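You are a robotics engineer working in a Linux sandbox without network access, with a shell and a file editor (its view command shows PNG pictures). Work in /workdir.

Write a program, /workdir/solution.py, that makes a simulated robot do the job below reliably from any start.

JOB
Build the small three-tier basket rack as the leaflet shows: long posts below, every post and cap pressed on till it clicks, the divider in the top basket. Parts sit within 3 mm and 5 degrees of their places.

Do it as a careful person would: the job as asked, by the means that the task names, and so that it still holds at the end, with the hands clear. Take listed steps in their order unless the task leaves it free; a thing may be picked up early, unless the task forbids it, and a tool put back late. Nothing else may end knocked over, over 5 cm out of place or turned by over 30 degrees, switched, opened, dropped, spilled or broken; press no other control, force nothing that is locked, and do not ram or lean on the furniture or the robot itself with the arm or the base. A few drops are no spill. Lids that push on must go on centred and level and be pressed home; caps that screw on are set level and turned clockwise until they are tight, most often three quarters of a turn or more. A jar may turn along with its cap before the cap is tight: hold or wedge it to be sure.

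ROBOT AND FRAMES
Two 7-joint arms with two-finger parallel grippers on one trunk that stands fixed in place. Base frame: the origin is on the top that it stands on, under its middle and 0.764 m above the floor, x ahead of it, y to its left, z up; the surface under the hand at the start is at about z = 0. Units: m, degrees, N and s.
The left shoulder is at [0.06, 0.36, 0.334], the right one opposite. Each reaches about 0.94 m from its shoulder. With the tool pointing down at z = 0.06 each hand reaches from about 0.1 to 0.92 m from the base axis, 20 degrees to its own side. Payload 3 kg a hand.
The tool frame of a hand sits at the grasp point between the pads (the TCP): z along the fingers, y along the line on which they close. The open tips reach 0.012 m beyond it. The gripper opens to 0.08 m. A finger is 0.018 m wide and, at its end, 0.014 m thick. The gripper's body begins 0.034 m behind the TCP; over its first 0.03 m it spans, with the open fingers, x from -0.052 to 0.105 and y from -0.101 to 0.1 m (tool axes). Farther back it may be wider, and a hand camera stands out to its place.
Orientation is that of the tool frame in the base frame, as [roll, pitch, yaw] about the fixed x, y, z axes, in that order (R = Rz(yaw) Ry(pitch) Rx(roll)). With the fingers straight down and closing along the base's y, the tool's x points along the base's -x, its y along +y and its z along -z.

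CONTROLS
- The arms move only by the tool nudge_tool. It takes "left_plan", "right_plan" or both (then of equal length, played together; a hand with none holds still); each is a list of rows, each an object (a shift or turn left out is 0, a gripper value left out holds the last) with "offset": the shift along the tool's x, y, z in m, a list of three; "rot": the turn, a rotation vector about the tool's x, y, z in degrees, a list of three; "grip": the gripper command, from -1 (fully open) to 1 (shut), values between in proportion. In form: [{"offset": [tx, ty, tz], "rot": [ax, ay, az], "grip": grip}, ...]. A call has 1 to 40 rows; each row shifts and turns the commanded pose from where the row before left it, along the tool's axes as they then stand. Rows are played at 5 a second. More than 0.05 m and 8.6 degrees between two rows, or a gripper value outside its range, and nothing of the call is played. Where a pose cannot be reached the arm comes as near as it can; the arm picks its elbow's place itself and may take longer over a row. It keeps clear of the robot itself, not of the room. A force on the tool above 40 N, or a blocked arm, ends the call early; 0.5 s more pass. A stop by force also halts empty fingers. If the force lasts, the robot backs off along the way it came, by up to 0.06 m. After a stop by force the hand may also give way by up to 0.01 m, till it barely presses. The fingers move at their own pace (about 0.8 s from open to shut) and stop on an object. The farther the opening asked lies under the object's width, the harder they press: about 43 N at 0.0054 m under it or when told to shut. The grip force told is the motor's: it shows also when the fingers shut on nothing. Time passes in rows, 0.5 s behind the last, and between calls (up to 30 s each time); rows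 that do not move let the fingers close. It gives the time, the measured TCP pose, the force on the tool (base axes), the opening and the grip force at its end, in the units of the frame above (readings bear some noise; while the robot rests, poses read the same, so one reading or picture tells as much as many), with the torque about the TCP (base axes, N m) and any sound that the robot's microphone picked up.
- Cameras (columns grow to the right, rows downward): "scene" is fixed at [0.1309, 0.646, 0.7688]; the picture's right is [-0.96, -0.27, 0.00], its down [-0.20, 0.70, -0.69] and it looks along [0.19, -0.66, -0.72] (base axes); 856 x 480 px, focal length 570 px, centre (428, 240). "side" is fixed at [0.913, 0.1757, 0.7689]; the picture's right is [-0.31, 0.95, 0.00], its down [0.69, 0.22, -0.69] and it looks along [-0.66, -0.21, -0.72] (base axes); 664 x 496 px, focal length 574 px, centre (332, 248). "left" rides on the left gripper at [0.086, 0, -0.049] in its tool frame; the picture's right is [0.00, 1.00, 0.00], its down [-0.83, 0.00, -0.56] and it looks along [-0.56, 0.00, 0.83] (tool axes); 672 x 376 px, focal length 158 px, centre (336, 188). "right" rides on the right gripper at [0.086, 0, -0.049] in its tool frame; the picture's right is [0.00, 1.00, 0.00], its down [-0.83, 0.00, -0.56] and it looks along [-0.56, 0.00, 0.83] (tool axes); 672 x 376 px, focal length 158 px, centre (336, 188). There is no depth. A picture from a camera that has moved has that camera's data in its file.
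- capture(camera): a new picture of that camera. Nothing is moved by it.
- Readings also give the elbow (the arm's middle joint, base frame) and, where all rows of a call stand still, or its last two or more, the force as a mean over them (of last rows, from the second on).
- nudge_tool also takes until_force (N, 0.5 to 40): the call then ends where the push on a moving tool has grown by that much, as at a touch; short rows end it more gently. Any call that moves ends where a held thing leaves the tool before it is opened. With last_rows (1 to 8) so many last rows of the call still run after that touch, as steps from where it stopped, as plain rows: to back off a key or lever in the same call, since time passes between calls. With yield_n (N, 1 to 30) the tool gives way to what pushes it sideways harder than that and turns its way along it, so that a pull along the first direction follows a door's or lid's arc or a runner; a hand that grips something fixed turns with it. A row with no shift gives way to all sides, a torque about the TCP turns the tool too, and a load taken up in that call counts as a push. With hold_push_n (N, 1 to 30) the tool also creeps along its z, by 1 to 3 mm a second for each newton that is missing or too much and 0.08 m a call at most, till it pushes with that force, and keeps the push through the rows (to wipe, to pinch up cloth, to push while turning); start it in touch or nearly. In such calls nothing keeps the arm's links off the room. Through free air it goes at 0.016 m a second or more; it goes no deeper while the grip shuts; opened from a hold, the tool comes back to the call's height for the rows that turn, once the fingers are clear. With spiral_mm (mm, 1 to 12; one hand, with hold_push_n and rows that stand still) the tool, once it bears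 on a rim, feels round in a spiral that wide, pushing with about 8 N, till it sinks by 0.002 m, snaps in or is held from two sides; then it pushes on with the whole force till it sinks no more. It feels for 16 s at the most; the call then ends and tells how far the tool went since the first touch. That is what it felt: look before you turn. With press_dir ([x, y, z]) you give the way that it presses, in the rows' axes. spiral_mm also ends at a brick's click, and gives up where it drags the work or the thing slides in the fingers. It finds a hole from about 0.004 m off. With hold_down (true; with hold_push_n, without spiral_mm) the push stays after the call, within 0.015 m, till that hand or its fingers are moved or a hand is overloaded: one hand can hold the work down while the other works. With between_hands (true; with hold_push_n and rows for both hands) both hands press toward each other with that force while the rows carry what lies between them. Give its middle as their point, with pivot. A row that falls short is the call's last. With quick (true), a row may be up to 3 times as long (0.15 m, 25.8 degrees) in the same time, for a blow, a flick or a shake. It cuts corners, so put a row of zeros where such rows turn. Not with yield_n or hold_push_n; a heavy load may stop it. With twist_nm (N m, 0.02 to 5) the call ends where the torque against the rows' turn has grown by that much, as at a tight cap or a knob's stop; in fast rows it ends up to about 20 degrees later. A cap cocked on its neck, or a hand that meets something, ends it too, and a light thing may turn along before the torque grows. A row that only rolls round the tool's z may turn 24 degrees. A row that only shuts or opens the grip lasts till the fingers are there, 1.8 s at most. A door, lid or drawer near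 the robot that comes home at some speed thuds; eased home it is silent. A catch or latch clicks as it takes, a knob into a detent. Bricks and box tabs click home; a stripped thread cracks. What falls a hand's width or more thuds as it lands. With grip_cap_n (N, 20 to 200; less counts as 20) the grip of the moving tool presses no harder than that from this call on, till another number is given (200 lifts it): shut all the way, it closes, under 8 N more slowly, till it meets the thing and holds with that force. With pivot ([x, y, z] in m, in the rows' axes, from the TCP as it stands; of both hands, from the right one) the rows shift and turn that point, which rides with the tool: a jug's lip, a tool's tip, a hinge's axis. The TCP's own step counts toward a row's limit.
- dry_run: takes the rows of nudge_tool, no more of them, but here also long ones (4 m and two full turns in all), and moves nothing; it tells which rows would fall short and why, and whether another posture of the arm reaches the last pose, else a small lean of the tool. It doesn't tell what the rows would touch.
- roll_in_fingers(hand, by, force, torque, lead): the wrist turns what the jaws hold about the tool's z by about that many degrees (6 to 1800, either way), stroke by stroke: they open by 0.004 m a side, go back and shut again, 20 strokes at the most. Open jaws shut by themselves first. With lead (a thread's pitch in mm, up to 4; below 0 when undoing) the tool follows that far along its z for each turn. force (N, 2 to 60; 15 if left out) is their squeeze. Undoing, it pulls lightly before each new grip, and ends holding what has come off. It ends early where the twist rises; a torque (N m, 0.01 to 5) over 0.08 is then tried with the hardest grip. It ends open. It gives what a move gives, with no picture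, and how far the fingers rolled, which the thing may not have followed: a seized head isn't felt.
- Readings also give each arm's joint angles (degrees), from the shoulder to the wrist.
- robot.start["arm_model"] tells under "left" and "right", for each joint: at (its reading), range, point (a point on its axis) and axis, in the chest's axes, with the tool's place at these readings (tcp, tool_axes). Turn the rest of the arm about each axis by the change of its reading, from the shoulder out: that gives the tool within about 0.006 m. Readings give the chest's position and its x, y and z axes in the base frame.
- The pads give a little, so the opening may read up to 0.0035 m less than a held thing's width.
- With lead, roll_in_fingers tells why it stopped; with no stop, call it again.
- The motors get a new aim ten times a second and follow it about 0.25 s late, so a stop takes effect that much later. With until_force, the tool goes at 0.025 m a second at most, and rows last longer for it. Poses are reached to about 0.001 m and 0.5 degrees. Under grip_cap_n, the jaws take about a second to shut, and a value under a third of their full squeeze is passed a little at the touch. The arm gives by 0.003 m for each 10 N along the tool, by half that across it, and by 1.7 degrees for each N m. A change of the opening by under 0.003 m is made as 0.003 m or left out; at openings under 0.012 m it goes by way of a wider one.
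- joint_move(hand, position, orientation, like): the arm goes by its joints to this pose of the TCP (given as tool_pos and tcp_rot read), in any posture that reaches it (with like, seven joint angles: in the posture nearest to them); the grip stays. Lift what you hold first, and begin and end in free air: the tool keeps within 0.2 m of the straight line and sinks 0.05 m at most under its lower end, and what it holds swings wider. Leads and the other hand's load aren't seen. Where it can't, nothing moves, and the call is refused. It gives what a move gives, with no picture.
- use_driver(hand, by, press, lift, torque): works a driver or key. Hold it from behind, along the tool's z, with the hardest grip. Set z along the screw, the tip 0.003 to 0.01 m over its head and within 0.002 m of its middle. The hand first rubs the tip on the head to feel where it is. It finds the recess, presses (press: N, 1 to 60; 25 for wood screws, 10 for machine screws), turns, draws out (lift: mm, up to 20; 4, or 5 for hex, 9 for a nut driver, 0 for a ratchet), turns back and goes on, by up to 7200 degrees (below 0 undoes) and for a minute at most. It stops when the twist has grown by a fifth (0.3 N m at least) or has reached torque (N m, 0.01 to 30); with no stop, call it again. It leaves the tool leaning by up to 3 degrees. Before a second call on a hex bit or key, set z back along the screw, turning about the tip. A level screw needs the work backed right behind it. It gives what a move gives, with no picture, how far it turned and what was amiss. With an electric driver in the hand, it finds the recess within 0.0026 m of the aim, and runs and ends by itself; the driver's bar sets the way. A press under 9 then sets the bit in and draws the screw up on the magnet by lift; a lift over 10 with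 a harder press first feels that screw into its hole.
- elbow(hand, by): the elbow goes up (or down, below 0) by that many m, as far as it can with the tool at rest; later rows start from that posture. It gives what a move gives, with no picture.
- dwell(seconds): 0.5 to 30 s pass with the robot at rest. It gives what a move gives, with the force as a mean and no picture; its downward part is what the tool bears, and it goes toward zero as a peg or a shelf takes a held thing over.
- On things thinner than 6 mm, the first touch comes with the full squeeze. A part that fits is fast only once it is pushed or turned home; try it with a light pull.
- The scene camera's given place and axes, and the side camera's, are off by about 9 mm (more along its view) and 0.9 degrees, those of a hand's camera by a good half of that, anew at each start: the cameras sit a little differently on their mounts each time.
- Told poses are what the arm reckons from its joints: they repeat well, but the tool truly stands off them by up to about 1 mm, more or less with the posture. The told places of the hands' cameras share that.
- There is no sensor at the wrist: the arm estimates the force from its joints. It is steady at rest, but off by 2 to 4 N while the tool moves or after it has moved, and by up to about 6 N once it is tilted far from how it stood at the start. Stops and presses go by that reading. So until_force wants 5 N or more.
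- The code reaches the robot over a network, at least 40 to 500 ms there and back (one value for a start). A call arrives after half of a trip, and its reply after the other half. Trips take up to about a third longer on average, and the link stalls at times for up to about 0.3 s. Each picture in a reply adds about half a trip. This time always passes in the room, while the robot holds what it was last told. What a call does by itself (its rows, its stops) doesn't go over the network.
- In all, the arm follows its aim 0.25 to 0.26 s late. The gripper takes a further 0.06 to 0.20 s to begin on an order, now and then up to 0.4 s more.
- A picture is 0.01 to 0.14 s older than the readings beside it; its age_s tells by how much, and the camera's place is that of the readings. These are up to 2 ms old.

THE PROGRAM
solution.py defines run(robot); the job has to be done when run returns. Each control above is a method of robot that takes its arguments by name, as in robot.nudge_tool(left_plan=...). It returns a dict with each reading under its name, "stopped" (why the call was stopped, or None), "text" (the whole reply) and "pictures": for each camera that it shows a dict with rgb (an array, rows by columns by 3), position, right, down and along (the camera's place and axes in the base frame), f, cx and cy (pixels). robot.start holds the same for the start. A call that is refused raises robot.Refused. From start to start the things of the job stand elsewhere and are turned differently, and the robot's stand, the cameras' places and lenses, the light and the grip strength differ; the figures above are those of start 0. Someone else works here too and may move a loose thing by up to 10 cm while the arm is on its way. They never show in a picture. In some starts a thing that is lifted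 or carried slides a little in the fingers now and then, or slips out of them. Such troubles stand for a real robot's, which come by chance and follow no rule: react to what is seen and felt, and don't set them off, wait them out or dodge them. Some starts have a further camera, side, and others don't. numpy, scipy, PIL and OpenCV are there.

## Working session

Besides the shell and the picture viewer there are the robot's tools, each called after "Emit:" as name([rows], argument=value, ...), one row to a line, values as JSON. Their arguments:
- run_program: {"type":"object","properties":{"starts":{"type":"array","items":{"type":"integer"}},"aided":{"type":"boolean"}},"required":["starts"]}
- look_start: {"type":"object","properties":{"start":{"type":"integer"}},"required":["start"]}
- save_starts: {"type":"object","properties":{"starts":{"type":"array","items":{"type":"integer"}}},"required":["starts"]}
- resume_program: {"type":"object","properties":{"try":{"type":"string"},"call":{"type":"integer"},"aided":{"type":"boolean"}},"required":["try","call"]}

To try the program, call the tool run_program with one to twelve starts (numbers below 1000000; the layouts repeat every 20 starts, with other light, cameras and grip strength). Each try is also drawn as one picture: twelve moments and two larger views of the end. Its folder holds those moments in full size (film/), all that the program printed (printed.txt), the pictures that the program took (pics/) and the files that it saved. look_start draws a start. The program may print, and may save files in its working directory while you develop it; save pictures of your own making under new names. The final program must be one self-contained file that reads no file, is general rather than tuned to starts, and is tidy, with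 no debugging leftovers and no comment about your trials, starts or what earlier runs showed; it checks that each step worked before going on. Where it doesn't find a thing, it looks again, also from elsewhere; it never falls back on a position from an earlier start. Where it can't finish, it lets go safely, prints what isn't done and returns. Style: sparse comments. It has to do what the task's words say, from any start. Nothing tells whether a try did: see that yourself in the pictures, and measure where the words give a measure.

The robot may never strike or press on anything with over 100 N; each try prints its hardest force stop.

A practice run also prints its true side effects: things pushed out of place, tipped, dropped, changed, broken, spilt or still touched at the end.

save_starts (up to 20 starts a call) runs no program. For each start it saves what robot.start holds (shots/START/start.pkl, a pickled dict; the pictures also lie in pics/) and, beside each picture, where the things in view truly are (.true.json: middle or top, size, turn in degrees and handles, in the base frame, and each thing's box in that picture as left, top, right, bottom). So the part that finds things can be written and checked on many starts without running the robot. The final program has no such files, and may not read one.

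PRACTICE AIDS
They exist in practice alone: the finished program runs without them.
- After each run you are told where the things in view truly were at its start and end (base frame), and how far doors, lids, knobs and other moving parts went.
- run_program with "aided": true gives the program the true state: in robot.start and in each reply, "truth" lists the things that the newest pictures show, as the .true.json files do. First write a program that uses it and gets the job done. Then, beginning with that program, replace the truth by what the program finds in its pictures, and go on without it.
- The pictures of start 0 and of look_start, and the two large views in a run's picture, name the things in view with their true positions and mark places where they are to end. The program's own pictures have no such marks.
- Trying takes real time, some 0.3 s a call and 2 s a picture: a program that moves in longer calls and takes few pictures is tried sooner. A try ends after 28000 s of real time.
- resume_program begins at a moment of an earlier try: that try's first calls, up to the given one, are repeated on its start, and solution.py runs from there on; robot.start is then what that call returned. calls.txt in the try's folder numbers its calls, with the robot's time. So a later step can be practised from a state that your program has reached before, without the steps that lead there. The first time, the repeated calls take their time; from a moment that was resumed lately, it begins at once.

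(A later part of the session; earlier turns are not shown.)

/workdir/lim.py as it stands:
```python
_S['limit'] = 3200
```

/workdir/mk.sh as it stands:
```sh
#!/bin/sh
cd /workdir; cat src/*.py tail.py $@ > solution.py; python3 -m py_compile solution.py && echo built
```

```bash
cd /workdir && for s in 4 12; do awk '/^put_down/{p=1} p&&n++<16' runs/030_start$s/log.txt | cut -c1-150; done
```

```text
put_down 
  #137 t231 l11 [342.5  97.3 238.4] F[-1.3 -1.5 -1.6] w2.9  [ 26 -23  18 158  11  41 -99] 
  #138 t232 ljoint_move [342.4  97.1 238.4] F[-0.3 -0.8 -1.2] w2.9  [ 33 -22  10 158   6  40 -96] 
  #139 t236 l12 [370.  147.1 216.8] F[-0.6 -0.8 -1.8] w2.9  [ 13 -22  26 160   4  37 -24] 
  #140 t237 ljoint_move [369.7 147.  217.3] F[-0.5 -0.8 -2.1] w2.9  [ 25 -21  12 160  -5  37 -18] 
  #141 t240 l10 [395.7 191.4 196.4] F[-0.5 -2.  -1. ] w2.9  [  9 -14  21 155  -5  45  43] 
  #142 t241 ljoint_move [395.6 191.3 196.5] F[-1.  -1.9 -0.7] w2.9  [ 19 -13  11 154  -8  46  45] 
  #143 t243 l5 [395.1 191.5  79.7] F[-0.2 -0.7 -1. ] w2.9   
  #144 look left bias[0.7 0.2 0.1]
  sight hold change [-0.3 -0.7 -1.9  0.3  9.6  2.1]
  #145 t245 l2 [395.2 191.   66. ] F[-1.  -0.6 -0.6] w2.9   
  #146 t247 l7 [395.4 191.3  54.7] F[ 0.1 -0.6  0.1] w2.9 u9  stopped in row 5 (left hand): the force on the tool changed by as much as was asked; the
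  #147 t248 l8 [395.5 191.1  54.5] F[-0.1 -0.7 -0.6] w2.9 u6  stopped in row 2 (left hand): the force on the tool changed by as much as was asked; the
let_go 
  #148 t249 l1 [395.5 191.1  54.6] F[-0.3 -0.5 -0.6] w2.9   
  #149 t250 l1 [395.4 191.3  54.5] F[-0.2 -1.1 -1.8] w37.8   
put_down 
  #137 t240 l15 [366.8 135.  234.5] F[-1.4 -2.6 -0.7] w2.9  [ 19 -24  20 160  10  38 -76] 
  #138 t241 ljoint_move [367.  135.  234.4] F[-1.5 -2.7 -1.3] w2.9  [ 28 -23  10 160   3  38 -71] 
  #139 t245 l15 [405.2 241.9 208. ] F[-0.1 -2.7 -2.2] w2.9  [ -4 -20  28 158  -2  44  23] 
  #140 t246 ljoint_move [405.5 242.1 207.7] F[ 0.1 -0.7 -0.8] w2.9  [ 15 -18   8 158 -12  44  31] 
  #141 t248 l5 [404.8 241.  102.1] F[-0.7 -0.3  0.1] w2.9   
  #142 look left bias[-0.7  0.5  0. ]
  sight hold change [-0.7 -0.1 -0.8 -1.2  3.9  0.2]
  #143 t251 l2 [405.3 241.6  93.2] F[ 0.1 -0.4 -0.5] w2.9   
  #144 t253 l14 [405.9 241.4  75.7] F[-0.1 -0.9 -0.3] w2.9 u9  stopped in row 7 (left hand): the force on the tool changed by as much as was asked; th
  #145 t254 l18 [405.7 240.6  72. ] F[ 1.2 -1.7 -1.6] w2.9 u6  stopped in row 5 (left hand): the force on the tool changed by as much as was asked; th
let_go 
  #146 t256 l1 [405.5 240.6  72.2] F[ 1.5 -1.1  1.2] w2.9   
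  #147 t257 l1 [405.5 241.7  71.5] F[ 1.4 -1.3  0.1] w37.9   
  #148 t259 l7 [404.8 241.6 151. ] F[-1.1 -1.5 -0.1] w37.9   
survey 
```

```bash
cd /workdir && cp -r src src_bak_ctx12 && ./mk.sh lim.py && rm -rf runs/029_* runs/030_*/pics; df -h /workdir | tail -1
```

```text
built
/dev/vda        252G  4.5G   77G   6% /
```

Emit:
run_program(starts=[108,109,110,111,112,113,114,115,116,117,118,119])

```text
start 108: the program ran to its end; ended at 1453 s after 990 calls; force stops 0; side effects: none; picture: runs/031_start108/film.png
truly, at the start (base frame, m): small footed basket middle [0.31, 0.02, 0.041], turned -90.0 degrees; small basket middle [0.41, 0.265, 0.032], turned -90.0 degrees; small basket middle [0.41, -0.225, 0.032], turned -90.0 degrees; basket divider middle [0.45, -0.04, 0.035], turned -90.0 degrees; long post middle [0.26, 0.185, 0.06], turned -90.0 degrees; long post middle [0.26, 0.235, 0.06], turned -90.0 degrees; long post middle [0.26, 0.285, 0.06], turned -90.0 degrees; long post middle [0.26, 0.335, 0.06], turned -90.0 degrees; short post middle [0.26, -0.145, 0.05], turned -90.0 degrees; short post middle [0.26, -0.195, 0.05], turned -90.0 degrees; short post middle [0.26, -0.245, 0.05], turned -90.0 degrees; short post middle [0.26, -0.295, 0.05], turned -90.0 degrees; post cap middle [0.421, 0.01, 0.02], turned -173.0 degrees; post cap middle [0.413, -0.086, 0.02], turned 104.0 degrees; post cap middle [0.472, 0.047, 0.02], turned 26.0 degrees; post cap middle [0.489, -0.092, 0.02], turned 108.0 degrees
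truly, at the end (base frame, m): small footed basket middle [0.311, 0.021, 0.041], turned -91.0 degrees; small basket middle [0.311, 0.022, 0.127], turned -92.0 degrees; small basket middle [0.311, 0.021, 0.198], turned 88.0 degrees; basket divider middle [0.311, 0.021, 0.204], turned 88.0 degrees; long post middle [0.364, -0.067, 0.111], turned -104.0 degrees; long post middle [0.368, 0.107, 0.111], turned -19.0 degrees; long post middle [0.258, 0.11, 0.111], turned 165.0 degrees; long post middle [0.254, -0.064, 0.111], turned -172.0 degrees; short post middle [0.254, -0.064, 0.192], turned -62.0 degrees; short post middle [0.364, -0.067, 0.192], turned -153.0 degrees; short post middle [0.368, 0.107, 0.192], turned -72.0 degrees; short post middle [0.258, 0.11, 0.192], turned -24.0 degrees; post cap middle [0.254, -0.064, 0.232], turned 55.0 degrees; post cap middle [0.368, 0.107, 0.232], turned 22.0 degrees; post cap middle [0.364, -0.067, 0.232], turned -16.0 degrees; post cap middle [0.258, 0.11, 0.232], turned 167.0 degrees
Looking again: the left hand met something.
The rack is built.
cpu 195 calls 989

start 109: the program ran to its end; ended at 1531 s after 907 calls; force stops 0; side effects: none; picture: runs/031_start109/film.png
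truly, at the start (base frame, m): small footed basket middle [0.31, 0.02, 0.041], turned -90.0 degrees; small basket middle [0.41, 0.265, 0.032], turned -90.0 degrees; small basket middle [0.422, -0.245, 0.032], turned 12.0 degrees; basket divider middle [0.45, -0.04, 0.035], turned -90.0 degrees; long post middle [0.26, 0.185, 0.06], turned -90.0 degrees; long post middle [0.26, 0.235, 0.06], turned -90.0 degrees; long post middle [0.26, 0.285, 0.06], turned -90.0 degrees; long post middle [0.26, 0.335, 0.06], turned -90.0 degrees; short post middle [0.26, -0.145, 0.05], turned -90.0 degrees; short post middle [0.26, -0.195, 0.05], turned -90.0 degrees; short post middle [0.26, -0.245, 0.05], turned -90.0 degrees; short post middle [0.26, -0.295, 0.05], turned -90.0 degrees; post cap middle [0.439, -0.079, 0.02], turned -120.0 degrees; post cap middle [0.333, -0.106, 0.02], turned 122.0 degrees; post cap middle [0.449, 0.103, 0.02], turned 158.0 degrees; post cap middle [0.3, 0.179, 0.02], turned 54.0 degrees
truly, at the end (base frame, m): small footed basket middle [0.31, 0.022, 0.041], turned -92.0 degrees; small basket middle [0.31, 0.022, 0.127], turned -92.0 degrees; small basket middle [0.31, 0.022, 0.198], turned 88.0 degrees; basket divider middle [0.309, 0.022, 0.204], turned -92.0 degrees; long post middle [0.361, -0.067, 0.111], turned -104.0 degrees; long post middle [0.368, 0.106, 0.111], turned -39.0 degrees; long post middle [0.259, 0.111, 0.111], turned 149.0 degrees; long post middle [0.251, -0.063, 0.111], turned -167.0 degrees; short post middle [0.251, -0.063, 0.192], turned -62.0 degrees; short post middle [0.368, 0.106, 0.192], turned -72.0 degrees; short post middle [0.361, -0.067, 0.192], turned -162.0 degrees; short post middle [0.259, 0.111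, 0.192], turned -23.0 degrees; post cap middle [0.369, 0.106, 0.232], turned -151.0 degrees; post cap middle [0.251, -0.063, 0.232], turned 160.0 degrees; post cap middle [0.361, -0.067, 0.232], turned -155.0 degrees; post cap middle [0.259, 0.111, 0.232], turned -98.0 degrees
The rack is built.
cpu 158 calls 906

start 110: the program ran to its end; ended at 1241 s after 794 calls; force stops 0; side effects: none; picture: runs/031_start110/film.png
truly, at the start (base frame, m): small footed basket middle [0.31, 0.02, 0.041], turned -90.0 degrees; small basket middle [0.41, 0.265, 0.032], turned -90.0 degrees; small basket middle [0.406, -0.21, 0.032], turned 81.0 degrees; basket divider middle [0.45, -0.04, 0.035], turned -90.0 degrees; long post middle [0.26, 0.185, 0.06], turned -90.0 degrees; long post middle [0.26, 0.235, 0.06], turned -90.0 degrees; long post middle [0.26, 0.285, 0.06], turned -90.0 degrees; long post middle [0.26, 0.335, 0.06], turned -90.0 degrees; short post middle [0.26, -0.145, 0.05], turned -90.0 degrees; short post middle [0.26, -0.195, 0.05], turned -90.0 degrees; short post middle [0.26, -0.245, 0.05], turned -90.0 degrees; short post middle [0.26, -0.295, 0.05], turned -90.0 degrees; post cap middle [0.316, 0.186, 0.02], turned 22.0 degrees; post cap middle [0.43, 0.027, 0.02], turned -103.0 degrees; post cap middle [0.509, 0.216, 0.02], turned -29.0 degrees; post cap middle [0.472, 0.101, 0.02], turned -141.0 degrees
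truly, at the end (base frame, m): small footed basket middle [0.31, 0.02, 0.041], turned -91.0 degrees; small basket middle [0.31, 0.02, 0.127], turned -91.0 degrees; small basket middle [0.31, 0.02, 0.198], turned 89.0 degrees; basket divider middle [0.312, 0.02, 0.204], turned -91.0 degrees; long post middle [0.363, -0.068, 0.111], turned -103.0 degrees; long post middle [0.367, 0.106, 0.111], turned -23.0 degrees; long post middle [0.257, 0.108, 0.111], turned 160.0 degrees; long post middle [0.253, -0.066, 0.111], turned -171.0 degrees; short post middle [0.257, 0.108, 0.192], turned 9.0 degrees; short post middle [0.367, 0.106, 0.192], turned -71.0 degrees; short post middle [0.363, -0.068, 0.192], turned -151.0 degrees; short post middle [0.253, -0.066, 0.192], turned 28.0 degrees; post cap middle [0.363, -0.068, 0.232], turned -59.0 degrees; post cap middle [0.367, 0.106, 0.232], turned -85.0 degrees; post cap middle [0.257, 0.108, 0.232], turned -180.0 degrees; post cap middle [0.253, -0.066, 0.232], turned 18.0 degrees
The rack is built.
cpu 125 calls 793

start 111: the program ran to its end; ended at 1411 s after 925 calls; force stops 0; side effects: none; picture: runs/031_start111/film.png
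truly, at the start (base frame, m): small footed basket middle [0.312, 0.027, 0.041], turned -90.0 degrees; small basket middle [0.419, 0.304, 0.032], turned 2.0 degrees; small basket middle [0.411, -0.218, 0.032], turned -90.0 degrees; basket divider middle [0.452, -0.033, 0.035], turned -90.0 degrees; long post middle [0.262, 0.193, 0.06], turned -90.0 degrees; long post middle [0.263, 0.243, 0.06], turned -90.0 degrees; long post middle [0.263, 0.293, 0.06], turned -90.0 degrees; long post middle [0.263, 0.343, 0.06], turned -90.0 degrees; short post middle [0.261, -0.137, 0.05], turned -90.0 degrees; short post middle [0.261, -0.187, 0.05], turned -90.0 degrees; short post middle [0.261, -0.237, 0.05], turned -90.0 degrees; short post middle [0.261, -0.287, 0.05], turned -90.0 degrees; post cap middle [0.307, -0.114, 0.02], turned -85.0 degrees; post cap middle [0.412, 0.041, 0.02], turned -104.0 degrees; post cap middle [0.46, -0.071, 0.02], turned -137.0 degrees; post cap middle [0.476, 0.094, 0.02], turned 136.0 degrees
truly, at the end (base frame, m): small footed basket middle [0.314, 0.029, 0.041], turned -91.0 degrees; small basket middle [0.315, 0.029, 0.127], turned 89.0 degrees; small basket middle [0.314, 0.029, 0.198], turned 89.0 degrees; basket divider middle [0.314, 0.03, 0.204], turned -91.0 degrees; long post middle [0.371, 0.115, 0.111], turned -69.0 degrees; long post middle [0.368, -0.059, 0.111], turned -112.0 degrees; long post middle [0.261, 0.117, 0.111], turned 157.0 degrees; long post middle [0.258, -0.057, 0.111], turned -168.0 degrees; short post middle [0.258, -0.057, 0.192], turned -62.0 degrees; short post middle [0.368, -0.059, 0.192], turned 149.0 degrees; short post middle [0.371, 0.115, 0.192], turned -47.0 degrees; short post middle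 [0.261, 0.117, 0.192], turned -25.0 degrees; post cap middle [0.261, 0.117, 0.232], turned 178.0 degrees; post cap middle [0.258, -0.057, 0.232], turned -70.0 degrees; post cap middle [0.368, -0.059, 0.232], turned 102.0 degrees; post cap middle [0.371, 0.115, 0.232], turned 15.0 degrees
Looking again: the long post has slid down to its spigot.
Looking again: left arm: stopped in row 3 (left hand): the held thing left the tool; the commanded pose is now the measured one.
The rack is built.
cpu 152 calls 922

start 112: the program ran to its end; ended at 1495 s after 943 calls; force stops 0; side effects: none; picture: runs/031_start112/film.png
truly, at the start (base frame, m): small footed basket middle [0.31, 0.02, 0.041], turned -90.0 degrees; small basket middle [0.4, 0.309, 0.032], turned 176.0 degrees; small basket middle [0.415, -0.237, 0.032], turned 83.0 degrees; basket divider middle [0.45, -0.04, 0.035], turned -90.0 degrees; long post middle [0.26, 0.185, 0.06], turned -90.0 degrees; long post middle [0.26, 0.235, 0.06], turned -90.0 degrees; long post middle [0.26, 0.285, 0.06], turned -90.0 degrees; long post middle [0.26, 0.335, 0.06], turned -90.0 degrees; short post middle [0.26, -0.145, 0.05], turned -90.0 degrees; short post middle [0.26, -0.195, 0.05], turned -90.0 degrees; short post middle [0.26, -0.245, 0.05], turned -90.0 degrees; short post middle [0.26, -0.295, 0.05], turned -90.0 degrees; post cap middle [0.381, 0.177, 0.02], turned -21.0 degrees; post cap middle [0.332, 0.205, 0.02], turned 40.0 degrees; post cap middle [0.514, 0.185, 0.02], turned -83.0 degrees; post cap middle [0.488, -0.088, 0.02], turned 153.0 degrees
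truly, at the end (base frame, m): small footed basket middle [0.311, 0.021, 0.041], turned -90.0 degrees; small basket middle [0.311, 0.021, 0.127], turned -90.0 degrees; small basket middle [0.311, 0.02, 0.198], turned -90.0 degrees; basket divider middle [0.311, 0.021, 0.204], turned -90.0 degrees; long post middle [0.366, -0.066, 0.111], turned -102.0 degrees; long post middle [0.366, 0.108, 0.111], turned -30.0 degrees; long post middle [0.256, 0.107, 0.111], turned 160.0 degrees; long post middle [0.256, -0.067, 0.111], turned -168.0 degrees; short post middle [0.256, 0.107, 0.192], turned -49.0 degrees; short post middle [0.366, -0.066, 0.192], turned -151.0 degrees; short post middle [0.366, 0.108, 0.192], turned -79.0 degrees; short post middle [0.256, -0.067, 0.192], turned 30.0 degrees; post cap middle [0.366, 0.108, 0.232], turned 9.0 degrees; post cap middle [0.256, -0.067, 0.232], turned 30.0 degrees; post cap middle [0.256, 0.107, 0.232], turned 107.0 degrees; post cap middle [0.366, -0.066, 0.232], turned 110.0 degrees
Looking again: the cap is no longer where it was.
Looking again: the short post does not go on.
The rack is built.
cpu 145 calls 942

start 113: the program ran to its end; ended at 1212 s after 847 calls; force stops 0; side effects: none; picture: runs/031_start113/film.png
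truly, at the start (base frame, m): small footed basket middle [0.312, -0.069, 0.041], turned -89.0 degrees; small basket middle [0.409, 0.178, 0.032], turned -89.0 degrees; small basket middle [0.415, -0.312, 0.032], turned -89.0 degrees; basket divider middle [0.453, -0.127, 0.035], turned -89.0 degrees; long post middle [0.26, 0.096, 0.06], turned -89.0 degrees; long post middle [0.259, 0.146, 0.06], turned -89.0 degrees; long post middle [0.259, 0.196, 0.06], turned -89.0 degrees; long post middle [0.258, 0.246, 0.06], turned -89.0 degrees; short post middle [0.264, -0.234, 0.05], turned -89.0 degrees; short post middle [0.265, -0.284, 0.05], turned -89.0 degrees; short post middle [0.265, -0.334, 0.05], turned -89.0 degrees; short post middle [0.266, -0.384, 0.05], turned -89.0 degrees; post cap middle [0.408, -0.06, 0.02], turned 78.0 degrees; post cap middle [0.499, 0.053, 0.02], turned -68.0 degrees; post cap middle [0.511, -0.27, 0.02], turned 68.0 degrees; post cap middle [0.309, -0.252, 0.02], turned 75.0 degrees
truly, at the end (base frame, m): small footed basket middle [0.313, -0.065, 0.041], turned -92.0 degrees; small basket middle [0.312, -0.065, 0.127], turned 88.0 degrees; small basket middle [0.312, -0.065, 0.198], turned -92.0 degrees; basket divider middle [0.313, -0.065, 0.204], turned -92.0 degrees; long post middle [0.37, 0.02, 0.111], turned -28.0 degrees; long post middle [0.26, 0.023, 0.111], turned 148.0 degrees; long post middle [0.365, -0.154, 0.111], turned -111.0 degrees; long post middle [0.255, -0.151, 0.111], turned -177.0 degrees; short post middle [0.255, -0.151, 0.192], turned 129.0 degrees; short post middle [0.37, 0.02, 0.192], turned -71.0 degrees; short post middle [0.365, -0.154, 0.192], turned -151.0 degrees; short post middle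 [0.26, 0.023, 0.192], turned -1.0 degrees; post cap middle [0.365, -0.154, 0.232], turned 87.0 degrees; post cap middle [0.37, 0.02, 0.232], turned 171.0 degrees; post cap middle [0.255, -0.151, 0.232], turned -84.0 degrees; post cap middle [0.26, 0.023, 0.232], turned -118.0 degrees
The rack is built.
cpu 127 calls 846

start 114: the program ran to its end; ended at 1235 s after 888 calls; force stops 0; side effects: none; picture: runs/031_start114/film.png
truly, at the start (base frame, m): small footed basket middle [0.308, 0.026, 0.041], turned -90.0 degrees; small basket middle [0.407, 0.271, 0.032], turned -90.0 degrees; small basket middle [0.408, -0.219, 0.032], turned -90.0 degrees; basket divider middle [0.448, -0.034, 0.035], turned -90.0 degrees; long post middle [0.257, 0.191, 0.06], turned -90.0 degrees; long post middle [0.257, 0.241, 0.06], turned -90.0 degrees; long post middle [0.257, 0.291, 0.06], turned -90.0 degrees; long post middle [0.257, 0.341, 0.06], turned -90.0 degrees; short post middle [0.258, -0.139, 0.05], turned -90.0 degrees; short post middle [0.258, -0.189, 0.05], turned -90.0 degrees; short post middle [0.258, -0.239, 0.05], turned -90.0 degrees; short post middle [0.258, -0.289, 0.05], turned -90.0 degrees; post cap middle [0.43, -0.088, 0.02], turned -113.0 degrees; post cap middle [0.503, -0.109, 0.02], turned -153.0 degrees; post cap middle [0.509, -0.146, 0.02], turned -6.0 degrees; post cap middle [0.484, 0.006, 0.02], turned -24.0 degrees
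truly, at the end (base frame, m): small footed basket middle [0.308, 0.027, 0.041], turned -91.0 degrees; small basket middle [0.308, 0.027, 0.127], turned -90.0 degrees; small basket middle [0.308, 0.028, 0.198], turned 90.0 degrees; basket divider middle [0.309, 0.028, 0.204], turned 90.0 degrees; long post middle [0.363, -0.06, 0.111], turned -87.0 degrees; long post middle [0.364, 0.114, 0.111], turned -31.0 degrees; long post middle [0.254, 0.115, 0.111], turned 169.0 degrees; long post middle [0.253, -0.059, 0.111], turned -165.0 degrees; short post middle [0.253, -0.059, 0.192], turned -61.0 degrees; short post middle [0.363, -0.06, 0.192], turned -151.0 degrees; short post middle [0.364, 0.114, 0.192], turned -80.0 degrees; short post middle [0.254, 0.115, 0.192], turned -21.0 degrees; post cap middle [0.253, -0.059, 0.232], turned 177.0 degrees; post cap middle [0.254, 0.115, 0.232], turned -24.0 degrees; post cap middle [0.363, -0.06, 0.232], turned -109.0 degrees; post cap middle [0.364, 0.114, 0.232], turned -118.0 degrees
Looking again: the basket is no longer where it was.
The rack is built.
cpu 126 calls 887

start 115: the program ran to its end; ended at 1405 s after 831 calls; force stops 0; side effects: none; picture: runs/031_start115/film.png
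truly, at the start (base frame, m): small footed basket middle [0.303, 0.022, 0.041], turned -90.0 degrees; small basket middle [0.405, 0.307, 0.032], turned 111.0 degrees; small basket middle [0.445, -0.243, 0.032], turned 71.0 degrees; basket divider middle [0.443, -0.04, 0.035], turned -90.0 degrees; long post middle [0.254, 0.187, 0.06], turned -90.0 degrees; long post middle [0.255, 0.237, 0.06], turned -90.0 degrees; long post middle [0.255, 0.287, 0.06], turned -90.0 degrees; long post middle [0.256, 0.337, 0.06], turned -90.0 degrees; short post middle [0.252, -0.143, 0.05], turned -90.0 degrees; short post middle [0.252, -0.193, 0.05], turned -90.0 degrees; short post middle [0.251, -0.243, 0.05], turned -90.0 degrees; short post middle [0.251, -0.293, 0.05], turned -90.0 degrees; post cap middle [0.473, 0.121, 0.02], turned 0.0 degrees; post cap middle [0.473, -0.007, 0.02], turned 143.0 degrees; post cap middle [0.421, 0.162, 0.02], turned -162.0 degrees; post cap middle [0.41, 0.065, 0.02], turned 27.0 degrees
truly, at the end (base frame, m): small footed basket middle [0.302, 0.022, 0.041], turned -91.0 degrees; small basket middle [0.302, 0.022, 0.127], turned 89.0 degrees; small basket middle [0.302, 0.022, 0.198], turned 89.0 degrees; basket divider middle [0.301, 0.021, 0.204], turned -92.0 degrees; long post middle [0.355, -0.067, 0.111], turned -100.0 degrees; long post middle [0.36, 0.107, 0.111], turned -14.0 degrees; long post middle [0.25, 0.11, 0.111], turned 158.0 degrees; long post middle [0.245, -0.064, 0.111], turned -168.0 degrees; short post middle [0.25, 0.11, 0.192], turned -2.0 degrees; short post middle [0.355, -0.067, 0.192], turned -153.0 degrees; short post middle [0.36, 0.107, 0.192], turned -74.0 degrees; post cap middle [0.36, 0.107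, 0.232], turned 99.0 degrees; post cap middle [0.355, -0.067, 0.232], turned -49.0 degrees; post cap middle [0.245, -0.064, 0.232], turned 126.0 degrees; post cap middle [0.25, 0.11, 0.232], turned -56.0 degrees; tool box lid middle [0.45, -0.737, 0.166], turned to -0.0 degrees (shut 0.0, open 105.0)
truly, parts that move: tool box lid turns from 0 (shut) to 105 (open) degrees: -0 at the start, -0 to -0 on the way, -0 at the end
Looking again: the cap is no longer where it was.
The rack is built.
cpu 118 calls 830

start 116: the program ran to its end; ended at 1615 s after 909 calls; force stops 0; side effects: none; picture: runs/031_start116/film.png
truly, at the start (base frame, m): small footed basket middle [0.267, -0.032, 0.041], turned -90.0 degrees; small basket middle [0.371, 0.201, 0.032], turned -100.0 degrees; small basket middle [0.367, -0.277, 0.032], turned -90.0 degrees; basket divider middle [0.407, -0.092, 0.035], turned -90.0 degrees; long post middle [0.216, 0.133, 0.06], turned -90.0 degrees; long post middle [0.216, 0.183, 0.06], turned -90.0 degrees; long post middle [0.216, 0.233, 0.06], turned -90.0 degrees; long post middle [0.216, 0.283, 0.06], turned -90.0 degrees; short post middle [0.217, -0.197, 0.05], turned -90.0 degrees; short post middle [0.217, -0.247, 0.05], turned -90.0 degrees; short post middle [0.217, -0.297, 0.05], turned -90.0 degrees; short post middle [0.217, -0.347, 0.05], turned -90.0 degrees; post cap middle [0.459, -0.01, 0.02], turned -122.0 degrees; post cap middle [0.257, 0.13, 0.02], turned -82.0 degrees; post cap middle [0.434, 0.068, 0.02], turned -90.0 degrees; post cap middle [0.461, -0.2, 0.02], turned 176.0 degrees
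truly, at the end (base frame, m): small footed basket middle [0.266, -0.035, 0.041], turned -90.0 degrees; small basket middle [0.267, -0.035, 0.127], turned 90.0 degrees; small basket middle [0.267, -0.035, 0.198], turned 90.0 degrees; basket divider middle [0.266, -0.035, 0.204], turned -90.0 degrees; long post middle [0.321, 0.052, 0.111], turned -22.0 degrees; long post middle [0.322, -0.122, 0.111], turned -111.0 degrees; long post middle [0.211, 0.052, 0.111], turned -5.0 degrees; long post middle [0.212, -0.122, 0.111], turned -15.0 degrees; short post middle [0.211, 0.052, 0.192], turned -130.0 degrees; short post middle [0.322, -0.122, 0.192], turned -151.0 degrees; short post middle [0.321, 0.052, 0.192], turned -89.0 degrees; short post middle [0.212, -0.122, 0.192], turned -130.0 degrees; post cap middle [0.322, -0.122, 0.232], turned -132.0 degrees; post cap middle [0.211, 0.052, 0.232], turned 109.0 degrees; post cap middle [0.321, 0.052, 0.232], turned -160.0 degrees; post cap middle [0.212, -0.122, 0.232], turned -168.0 degrees
The rack is built.
cpu 142 calls 906

start 117: the program ran to its end; ended at 1201 s after 846 calls; force stops 0; side effects: none; picture: runs/031_start117/film.png
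truly, at the start (base frame, m): small footed basket middle [0.306, -0.069, 0.041], turned -91.0 degrees; small basket middle [0.409, 0.175, 0.032], turned -91.0 degrees; small basket middle [0.403, -0.315, 0.032], turned -91.0 degrees; basket divider middle [0.445, -0.131, 0.035], turned -91.0 degrees; long post middle [0.258, 0.096, 0.06], turned -91.0 degrees; long post middle [0.258, 0.146, 0.06], turned -91.0 degrees; long post middle [0.259, 0.196, 0.06], turned -91.0 degrees; long post middle [0.259, 0.246, 0.06], turned -91.0 degrees; short post middle [0.254, -0.234, 0.05], turned -91.0 degrees; short post middle [0.253, -0.284, 0.05], turned -91.0 degrees; short post middle [0.253, -0.334, 0.05], turned -91.0 degrees; short post middle [0.252, -0.384, 0.05], turned -91.0 degrees; post cap middle [0.508, -0.168, 0.02], turned -85.0 degrees; post cap middle [0.461, 0.032, 0.02], turned -167.0 degrees; post cap middle [0.473, -0.064, 0.02], turned -1.0 degrees; post cap middle [0.416, -0.014, 0.02], turned -124.0 degrees
truly, at the end (base frame, m): small footed basket middle [0.307, -0.067, 0.041], turned -91.0 degrees; small basket middle [0.307, -0.067, 0.127], turned 89.0 degrees; small basket middle [0.307, -0.067, 0.198], turned 89.0 degrees; basket divider middle [0.306, -0.067, 0.204], turned -91.0 degrees; long post middle [0.364, 0.019, 0.111], turned -31.0 degrees; long post middle [0.254, 0.021, 0.111], turned 160.0 degrees; long post middle [0.36, -0.155, 0.111], turned -110.0 degrees; long post middle [0.25, -0.153, 0.111], turned 178.0 degrees; short post middle [0.25, -0.153, 0.192], turned 99.0 degrees; short post middle [0.364, 0.019, 0.192], turned -72.0 degrees; short post middle [0.36, -0.155, 0.192], turned -142.0 degrees; short post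 middle [0.254, 0.021, 0.192], turned 8.0 degrees; post cap middle [0.25, -0.153, 0.232], turned 98.0 degrees; post cap middle [0.36, -0.155, 0.232], turned 43.0 degrees; post cap middle [0.364, 0.019, 0.232], turned -3.0 degrees; post cap middle [0.254, 0.021, 0.232], turned -145.0 degrees
The rack is built.
cpu 153 calls 840

start 118: the program ran to its end; ended at 1407 s after 913 calls; force stops 0; side effects: none; picture: runs/031_start118/film.png
truly, at the start (base frame, m): small footed basket middle [0.31, 0.07, 0.041], turned -90.0 degrees; small basket middle [0.41, 0.315, 0.032], turned -90.0 degrees; small basket middle [0.441, -0.181, 0.032], turned 28.0 degrees; basket divider middle [0.45, 0.01, 0.035], turned -90.0 degrees; long post middle [0.26, 0.235, 0.06], turned -90.0 degrees; long post middle [0.26, 0.285, 0.06], turned -90.0 degrees; long post middle [0.26, 0.335, 0.06], turned -90.0 degrees; long post middle [0.26, 0.385, 0.06], turned -90.0 degrees; short post middle [0.26, -0.095, 0.05], turned -90.0 degrees; short post middle [0.26, -0.145, 0.05], turned -90.0 degrees; short post middle [0.26, -0.195, 0.05], turned -90.0 degrees; short post middle [0.26, -0.245, 0.05], turned -90.0 degrees; post cap middle [0.415, 0.086, 0.02], turned -148.0 degrees; post cap middle [0.42, -0.026, 0.02], turned -130.0 degrees; post cap middle [0.442, 0.174, 0.02], turned 44.0 degrees; post cap middle [0.486, 0.086, 0.02], turned -19.0 degrees
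truly, at the end (base frame, m): small footed basket middle [0.312, 0.071, 0.041], turned -90.0 degrees; small basket middle [0.312, 0.072, 0.127], turned -90.0 degrees; small basket middle [0.312, 0.072, 0.198], turned 90.0 degrees; basket divider middle [0.311, 0.072, 0.204], turned 90.0 degrees; long post middle [0.367, -0.016, 0.111], turned -104.0 degrees; long post middle [0.367, 0.158, 0.111], turned -22.0 degrees; long post middle [0.257, -0.016, 0.111], turned -164.0 degrees; long post middle [0.257, 0.158, 0.111], turned 141.0 degrees; short post middle [0.257, 0.158, 0.192], turned -1.0 degrees; short post middle [0.367, -0.016, 0.192], turned -141.0 degrees; short post middle [0.257, -0.016, 0.192], turned 19.0 degrees; short post middle [0.367, 0.158, 0.192], turned -61.0 degrees; post cap middle [0.367, 0.158, 0.232], turned 122.0 degrees; post cap middle [0.257, 0.158, 0.232], turned 141.0 degrees; post cap middle [0.367, -0.016, 0.232], turned -106.0 degrees; post cap middle [0.256, -0.016, 0.232], turned -113.0 degrees
Looking again: the cap is no longer where it was.
The rack is built.
cpu 193 calls 909

start 119: the program ran to its end; ended at 1437 s after 901 calls; force stops 0; side effects: none; picture: runs/031_start119/film.png
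truly, at the start (base frame, m): small footed basket middle [0.31, 0.02, 0.041], turned -90.0 degrees; small basket middle [0.41, 0.265, 0.032], turned -90.0 degrees; small basket middle [0.41, -0.225, 0.032], turned -90.0 degrees; basket divider middle [0.45, -0.04, 0.035], turned -90.0 degrees; long post middle [0.26, 0.185, 0.06], turned -90.0 degrees; long post middle [0.26, 0.235, 0.06], turned -90.0 degrees; long post middle [0.26, 0.285, 0.06], turned -90.0 degrees; long post middle [0.26, 0.335, 0.06], turned -90.0 degrees; short post middle [0.26, -0.145, 0.05], turned -90.0 degrees; short post middle [0.26, -0.195, 0.05], turned -90.0 degrees; short post middle [0.26, -0.245, 0.05], turned -90.0 degrees; short post middle [0.26, -0.295, 0.05], turned -90.0 degrees; post cap middle [0.429, 0.021, 0.02], turned 71.0 degrees; post cap middle [0.302, 0.146, 0.02], turned 66.0 degrees; post cap middle [0.305, 0.237, 0.02], turned 92.0 degrees; post cap middle [0.412, -0.097, 0.02], turned -72.0 degrees
truly, at the end (base frame, m): small footed basket middle [0.312, 0.019, 0.041], turned -90.0 degrees; small basket middle [0.312, 0.019, 0.127], turned -90.0 degrees; small basket middle [0.313, 0.019, 0.198], turned 90.0 degrees; basket divider middle [0.313, 0.019, 0.204], turned -90.0 degrees; long post middle [0.367, -0.068, 0.111], turned -103.0 degrees; long post middle [0.368, 0.106, 0.111], turned -32.0 degrees; long post middle [0.258, 0.107, 0.111], turned 164.0 degrees; long post middle [0.257, -0.067, 0.111], turned -178.0 degrees; short post middle [0.258, 0.107, 0.192], turned 10.0 degrees; short post middle [0.367, -0.068, 0.192], turned -151.0 degrees; short post middle [0.368, 0.106, 0.192], turned -78.0 degrees; short post middle [0.257, -0.067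, 0.192], turned 29.0 degrees; post cap middle [0.257, -0.067, 0.232], turned -9.0 degrees; post cap middle [0.368, 0.106, 0.232], turned -95.0 degrees; post cap middle [0.258, 0.107, 0.232], turned -36.0 degrees; post cap middle [0.367, -0.068, 0.232], turned 92.0 degrees
The rack is built.
cpu 191 calls 900
```

View /workdir/runs/031_start115/film.png

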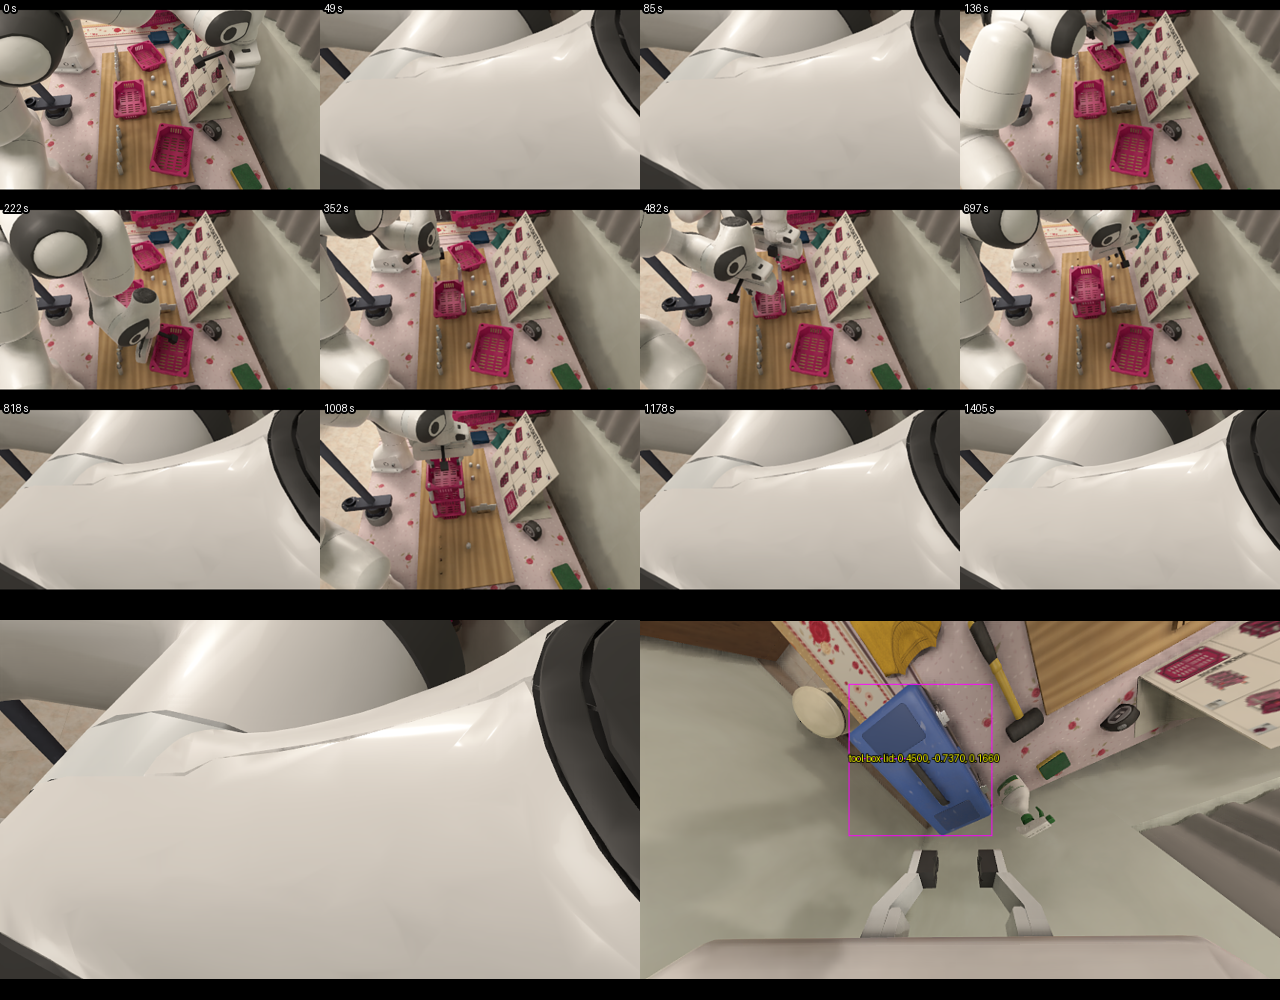

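```bash
cd /workdir; grep -c "snap" runs/031_start*/log.txt | tr '\n' ' '; echo; for s in 108 111 112; do grep -n "TROUBLE" runs/031_start$s/log.txt | cut -c1-140; done; for s in $(seq 108 119); do awk -v s=$s 'match($0,/F\[[^]]*\]/){split(substr($0,RSTART+2,RLENGTH-3),a," "); f=sqrt(a[1]^2+a[2]^2+a[3]^2); if(f>m)m=f} END{printf "%s:%.0f ",s,m}' runs/031_start$s/log.txt; done
```

```text
runs/031_start108/log.txt:12 runs/031_start109/log.txt:12 runs/031_start110/log.txt:12 runs/031_start111/log.txt:12 runs/031_start112/log.txt:12 runs/031_start113/log.txt:12 runs/031_start114/log.txt:12 runs/031_start115/log.txt:12 runs/031_start116/log.txt:12 runs/031_start117/log.txt:12 runs/031_start118/log.txt:12 runs/031_start119/log.txt:12 
202:TROUBLE in take: the left hand met something
189:TROUBLE in take: the long post has slid down to its spigot
638:TROUBLE in mount: left arm: stopped in row 3 (left hand): the held thing left the tool; the commanded pose is now the measured one
110:TROUBLE in take: the cap is no longer where it was
780:TROUBLE in mount: the short post does not go on
108:25 109:26 110:23 111:28 112:26 113:25 114:29 115:29 116:28 117:23 118:25 119:29 
```

```bash
cd /workdir; sed -n 186,206p runs/031_start108/log.txt | cut -c1-170; echo ------; sed -n 690,784p runs/031_start112/log.txt | grep -v "#.* look " | cut -c1-140 | head -75
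```

```text
  #168 t327 rjoint_move [ 413.3 -373.4  378. ] F[-2.6 -0.9  2.4] w26.8  [ -2 -37   0 146   0  71   1] 
  #169 t330 r9 [ 399.9 -620.6  499.4] F[-1.3 -1.9  0.7] w26.8  [-16 -25 -16 118  -7  86  -1] 
  #170 t331 rjoint_move [ 400.  -620.4  499.2] F[-0.8 -1.8  0.6] w26.8  [-26 -24  -9 118  -4  85  -4] 
  #171 t332 rjoint_move [ 400.4 -620.2  498.9] F[-0.8 -1.4 -0.2] w26.8  [ -3 -27 -27 118 -12  86   4] 
  #172 t335 l10 [434.3 342.  359.5] F[ 0.5  1.1 -2.4] w26.7  [  9 -34  -8 147   0  64  21] 
  #173 t336 ljoint_move [434.3 341.8 359.3] F[ 0.5  0.6 -1.7] w26.7  [  1 -33   0 147   5  65  17] 
  #174 t339 l9 [464.2  94.3 235.7] F[ 0.6  0.5 -1.5] w26.7  [ 15  -5  17 142  14  38  30] 
  #175 t340 ljoint_move [464.1  94.3 235.6] F[ 0.1  0.8 -1.2] w26.7  [ 23  -5   9 142  12  38  30] 
  #176 t342 l7 [488.  -91.1 141.7] F[ 1.5  0.1 -0.6] w26.7   
  #177 t344 l4 [488.1 -91.2  56.8] F[ 1.6  1.5 -0.8] w26.7   
  #178 look left bias[ 0.4 -0.3 -0.2]
  #179 t345 l1 [488.9 -92.1  49. ] F[ 0.8  1.8 -1.7] w26.7   
  #180 t346 l5 [489.2 -92.3  32.2] F[0.8 0.6 3.9] w26.7 u9  
  #181 t347 l1 [489.1 -92.5  32.2] F[3.  1.1 6.3] w26.7   
  #182 t348 l1 [489.2 -91.8  32.2] F[3.2 0.3 9.5] w26.7   
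  #183 t349 l1 [489.  -91.9  31.9] F[ 3.9  0.5 12.8] w26.7   
TROUBLE in take: the left hand met something
back_off 
  #184 t350 l4 [487.1 -90.   63.9] F[ 1.3  1.1 -2.6] w26.7   
survey 
  #185 t352 l4 [487.5 -88.9 140.1] F[ 1.6  0.4 -0.9] w79.6   
------
  #573 t944 l14 [257.8 105.7 214.4] F[-0.5  0.7 -2.7] w14.7 u6  stopped in row 13 (left hand): the force on the tool changed by as much as w
  #574 t946 l5 [257.9 105.7 234.8] F[-0.7  1.1 -2.7] w14.7   
  #575 t947 l2 [257.8 105.5 231.5] F[-1.3  0.9 -2.3] w14.7   
  sight hold change [ 0.   0.1  0.  -0.1  0.  -0.1]
  rack [312.4  18.1  60.4] 90.5 lean 0.2 share 0.84 views 1
  #577 t949 l1 [256.8 104.9 225.7] F[-0.9  0.8 -1.7] w14.7   
  #578 t950 l1 [257.  106.2 219. ] F[-1.2  1.9 -2.6] w14.7   
  #579 t951 l1 [257.  106.2 219. ] F[-1.1  1.8 -2.3] w14.7   
  #580 t952 l1 [256.8 105.3 219.1] F[-1.5  1.6 -2.9] w14.7   
  #581 t953 l1 [257.5 105.  218.9] F[-0.8  1.8 -3. ] w14.7   
  #582 t954 l1 [257.3 105.8 219.8] F[-2.3  0.2 -2.9] w14.7   
  #583 t954 l1 [257.2 105.9 218.7] F[-1.7  1.3 -1.7] w14.7   
  #584 t956 l1 [257.2 106.  218.7] F[-1.4  0.4 -1.5] w14.7   
  #585 t959 l14 [256.8 105.5 211. ] F[-0.8  0.7 -3.1] w14.7 u6  
  sight hold change [ 2.5 -0.  -3.3  0.   0.2  0. ]
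  #587 t962 l5 [257.2 105.1 231.1] F[-1.2  1.6 -4.2] w14.7   
  #588 t963 l2 [257.3 105.  231. ] F[-1.2  1.5 -4.2] w14.7   
  sight hold change [-0.1  0.  -0.   0.  -0.1  0. ]
  rack [312.1  18.2  60.5] 90.5 lean 0.1 share 0.84 views 1
  #590 t964 l1 [257.5 104.9 225.7] F[ 0.   0.5 -1.3] w14.7   
  #591 t965 l1 [258.  104.6 217.4] F[ 0.   1.9 -2.8] w14.7   
  #592 t966 l1 [258.  104.6 218.6] F[-0.2  0.2 -3.3] w14.7   
  #593 t967 l1 [258.  104.6 218.6] F[ 0.6  0.8 -3. ] w14.7   
  #594 t970 l14 [258.2 104.4 215.4] F[ 0.4  1.3 -1.4] w14.7 u6  stopped in row 10 (left hand): the force on the tool changed by as much as w
  #595 t972 l5 [258.1 104.7 235.2] F[-1.7  0.3 -2.8] w14.7   
  #596 t973 l2 [257.2 105.2 230.9] F[ 0.   1.5 -3. ] w14.7   
  sight hold change [ 0.   0.   0.  -0.   0.1 -0. ]
  rack [312.3  18.2  60.2] 90.6 lean 0.2 share 0.84 views 1
  #598 t975 l1 [255.8 106.3 225.3] F[ 0.   0.4 -3.3] w14.7   
  #599 t976 l1 [255.6 106.6 219.8] F[-1.2  0.3 -3.2] w14.7   
  #600 t977 l1 [256.9 106.1 218.9] F[-1.3 -0.1 -3.8] w14.7   
  #601 t978 l1 [255.7 106.6 219. ] F[-0.7 -0.7 -3.5] w14.7   
  #602 t978 l1 [255.9 106.5 218.9] F[-1.4  0.3 -2.6] w14.7   
  #603 t979 l1 [255.7 106.5 218.9] F[-1.1  0.2 -2.8] w14.7   
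  #604 t980 l1 [256.2 106.3 219.3] F[-1.2  1.1 -2.5] w14.7   
  #605 t984 l14 [256.3 106.1 211.3] F[-1.6  0.2 -3.8] w14.7 u6  
  sight hold change [ 2.5 -0.1 -3.3  0.   0.3  0. ]
  #607 t986 l5 [256.4 105.7 231.4] F[ 0.   1.  -3.7] w14.7   
  #608 t988 l2 [257.2 106.  231.2] F[-1.4  0.7 -4.4] w14.7   
  sight hold change [ 0. -0.  0.  0.  0.  0.]
  rack [312.1  18.3  60.5] 90.5 lean 0.2 share 0.83 views 1
  #610 t989 l1 [257.9 106.9 226. ] F[-0.8  0.2 -2.8] w14.7   
  #611 t990 l1 [257.2 106.5 218.8] F[-0.4  1.1 -2. ] w14.7   
  #612 t991 l1 [257.3 106.7 218.9] F[ 0.   1.3 -2.4] w14.7   
  #613 t992 l1 [258.3 106.3 218.9] F[-1.2 -0.4 -2.6] w14.7   
  #614 t993 l1 [257.4 106.6 220.1] F[-1.1  0.4 -3.4] w14.7   
  #615 t994 l1 [257.2 106.6 218.7] F[-0.9  0.5 -2.5] w14.7   
  #616 t995 l1 [258.4 106.4 218.7] F[-0.4  1.  -3.1] w14.7   
  #617 t996 l1 [257.3 106.1 219.7] F[ 0.5  1.5 -2.7] w14.7   
  #618 t999 l14 [257.2 105.6 214.7] F[-1.8  2.1 -1.5] w14.7 u6  stopped in row 12 (left hand): the force on the tool changed by as much as w
  #619 t1001 l5 [257.4 105.9 234.7] F[-1.3  0.9 -3. ] w14.7   
  #620 t1002 l2 [257.2 106.  231.7] F[ 0.8  1.4 -2.5] w14.7   
  sight hold change [0. 0. 0. 0. 0. 0.]
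  rack [312.4  18.1  60.1] 90.5 lean 0.2 share 0.84 views 1
  #622 t1004 l1 [256.1 105.3 226. ] F[-0.6  0.9 -1.9] w14.7   
  #623 t1005 l1 [255.9 105.1 218.2] F[ 0.3  0.2 -1.9] w14.7   
  #624 t1006 l1 [256.  105.  219.3] F[-0.3  0.7 -1.8] w14.7   
  #625 t1009 l14 [256.7 104.9 214.5] F[-0.2  1.2 -1.2] w14.7 u6  stopped in row 13 (left hand): the force on the tool changed by as much as 
  #626 t1011 l5 [257.  104.9 234.9] F[-0.1  1.7 -3.9] w14.7   
  #627 t1012 l2 [256.6 105.3 231.9] F[ 0.3  0.5 -3.7] w14.7   
  sight hold change [-0.1  0.  -0.1  0.  -0.1  0. ]
  rack [312.2  18.1  60. ] 90.5 lean 0.2 share 0.84 views 1
  #629 t1014 l1 [258.5 104.6 225.6] F[-0.7 -0.3 -1.7] w14.7   
  #630 t1015 l1 [258.6 103.8 219.4] F[ 0.5  0.7 -1.5] w14.7   
  #631 t1018 l14 [258.5 103.2 216.5] F[-0.4 -0.6 -2.1] w14.7 u6  stopped in row 10 (left hand): the force on the tool changed by as much as 
  #632 t1019 l5 [258.2 103.6 236.3] F[-0.4  2.1 -3.2] w14.7   
  #633 t1020 l2 [256.9 106.1 231.4] F[ 0.4  0.7 -1.7] w14.7   
  sight hold change [ 0.1 -0.   0.1 -0.   0.1 -0. ]
  rack [312.2  18.4  60.3] 90.5 lean 0.2 share 0.84 views 1
  #635 t1022 l1 [254.9 107.7 225.7] F[-0.8  0.5 -2.7] w14.7   
  #636 t1023 l1 [255.2 107.8 219. ] F[-0.3  1.7 -3.2] w14.7   
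  #637 t1024 l1 [254.6 106.8 219.2] F[-0.8  1.6 -3.6] w14.7   
  #638 t1025 l1 [255.1 107.9 218.9] F[-0.2 -0.3 -3.6] w14.7   
  #639 t1026 l1 [255.2 107.8 219. ] F[-0.2 -0.2 -3.6] w14.7   
  #640 t1027 l1 [254.8 106.9 219.1] F[-0.5  0.  -4.8] w14.7   
```

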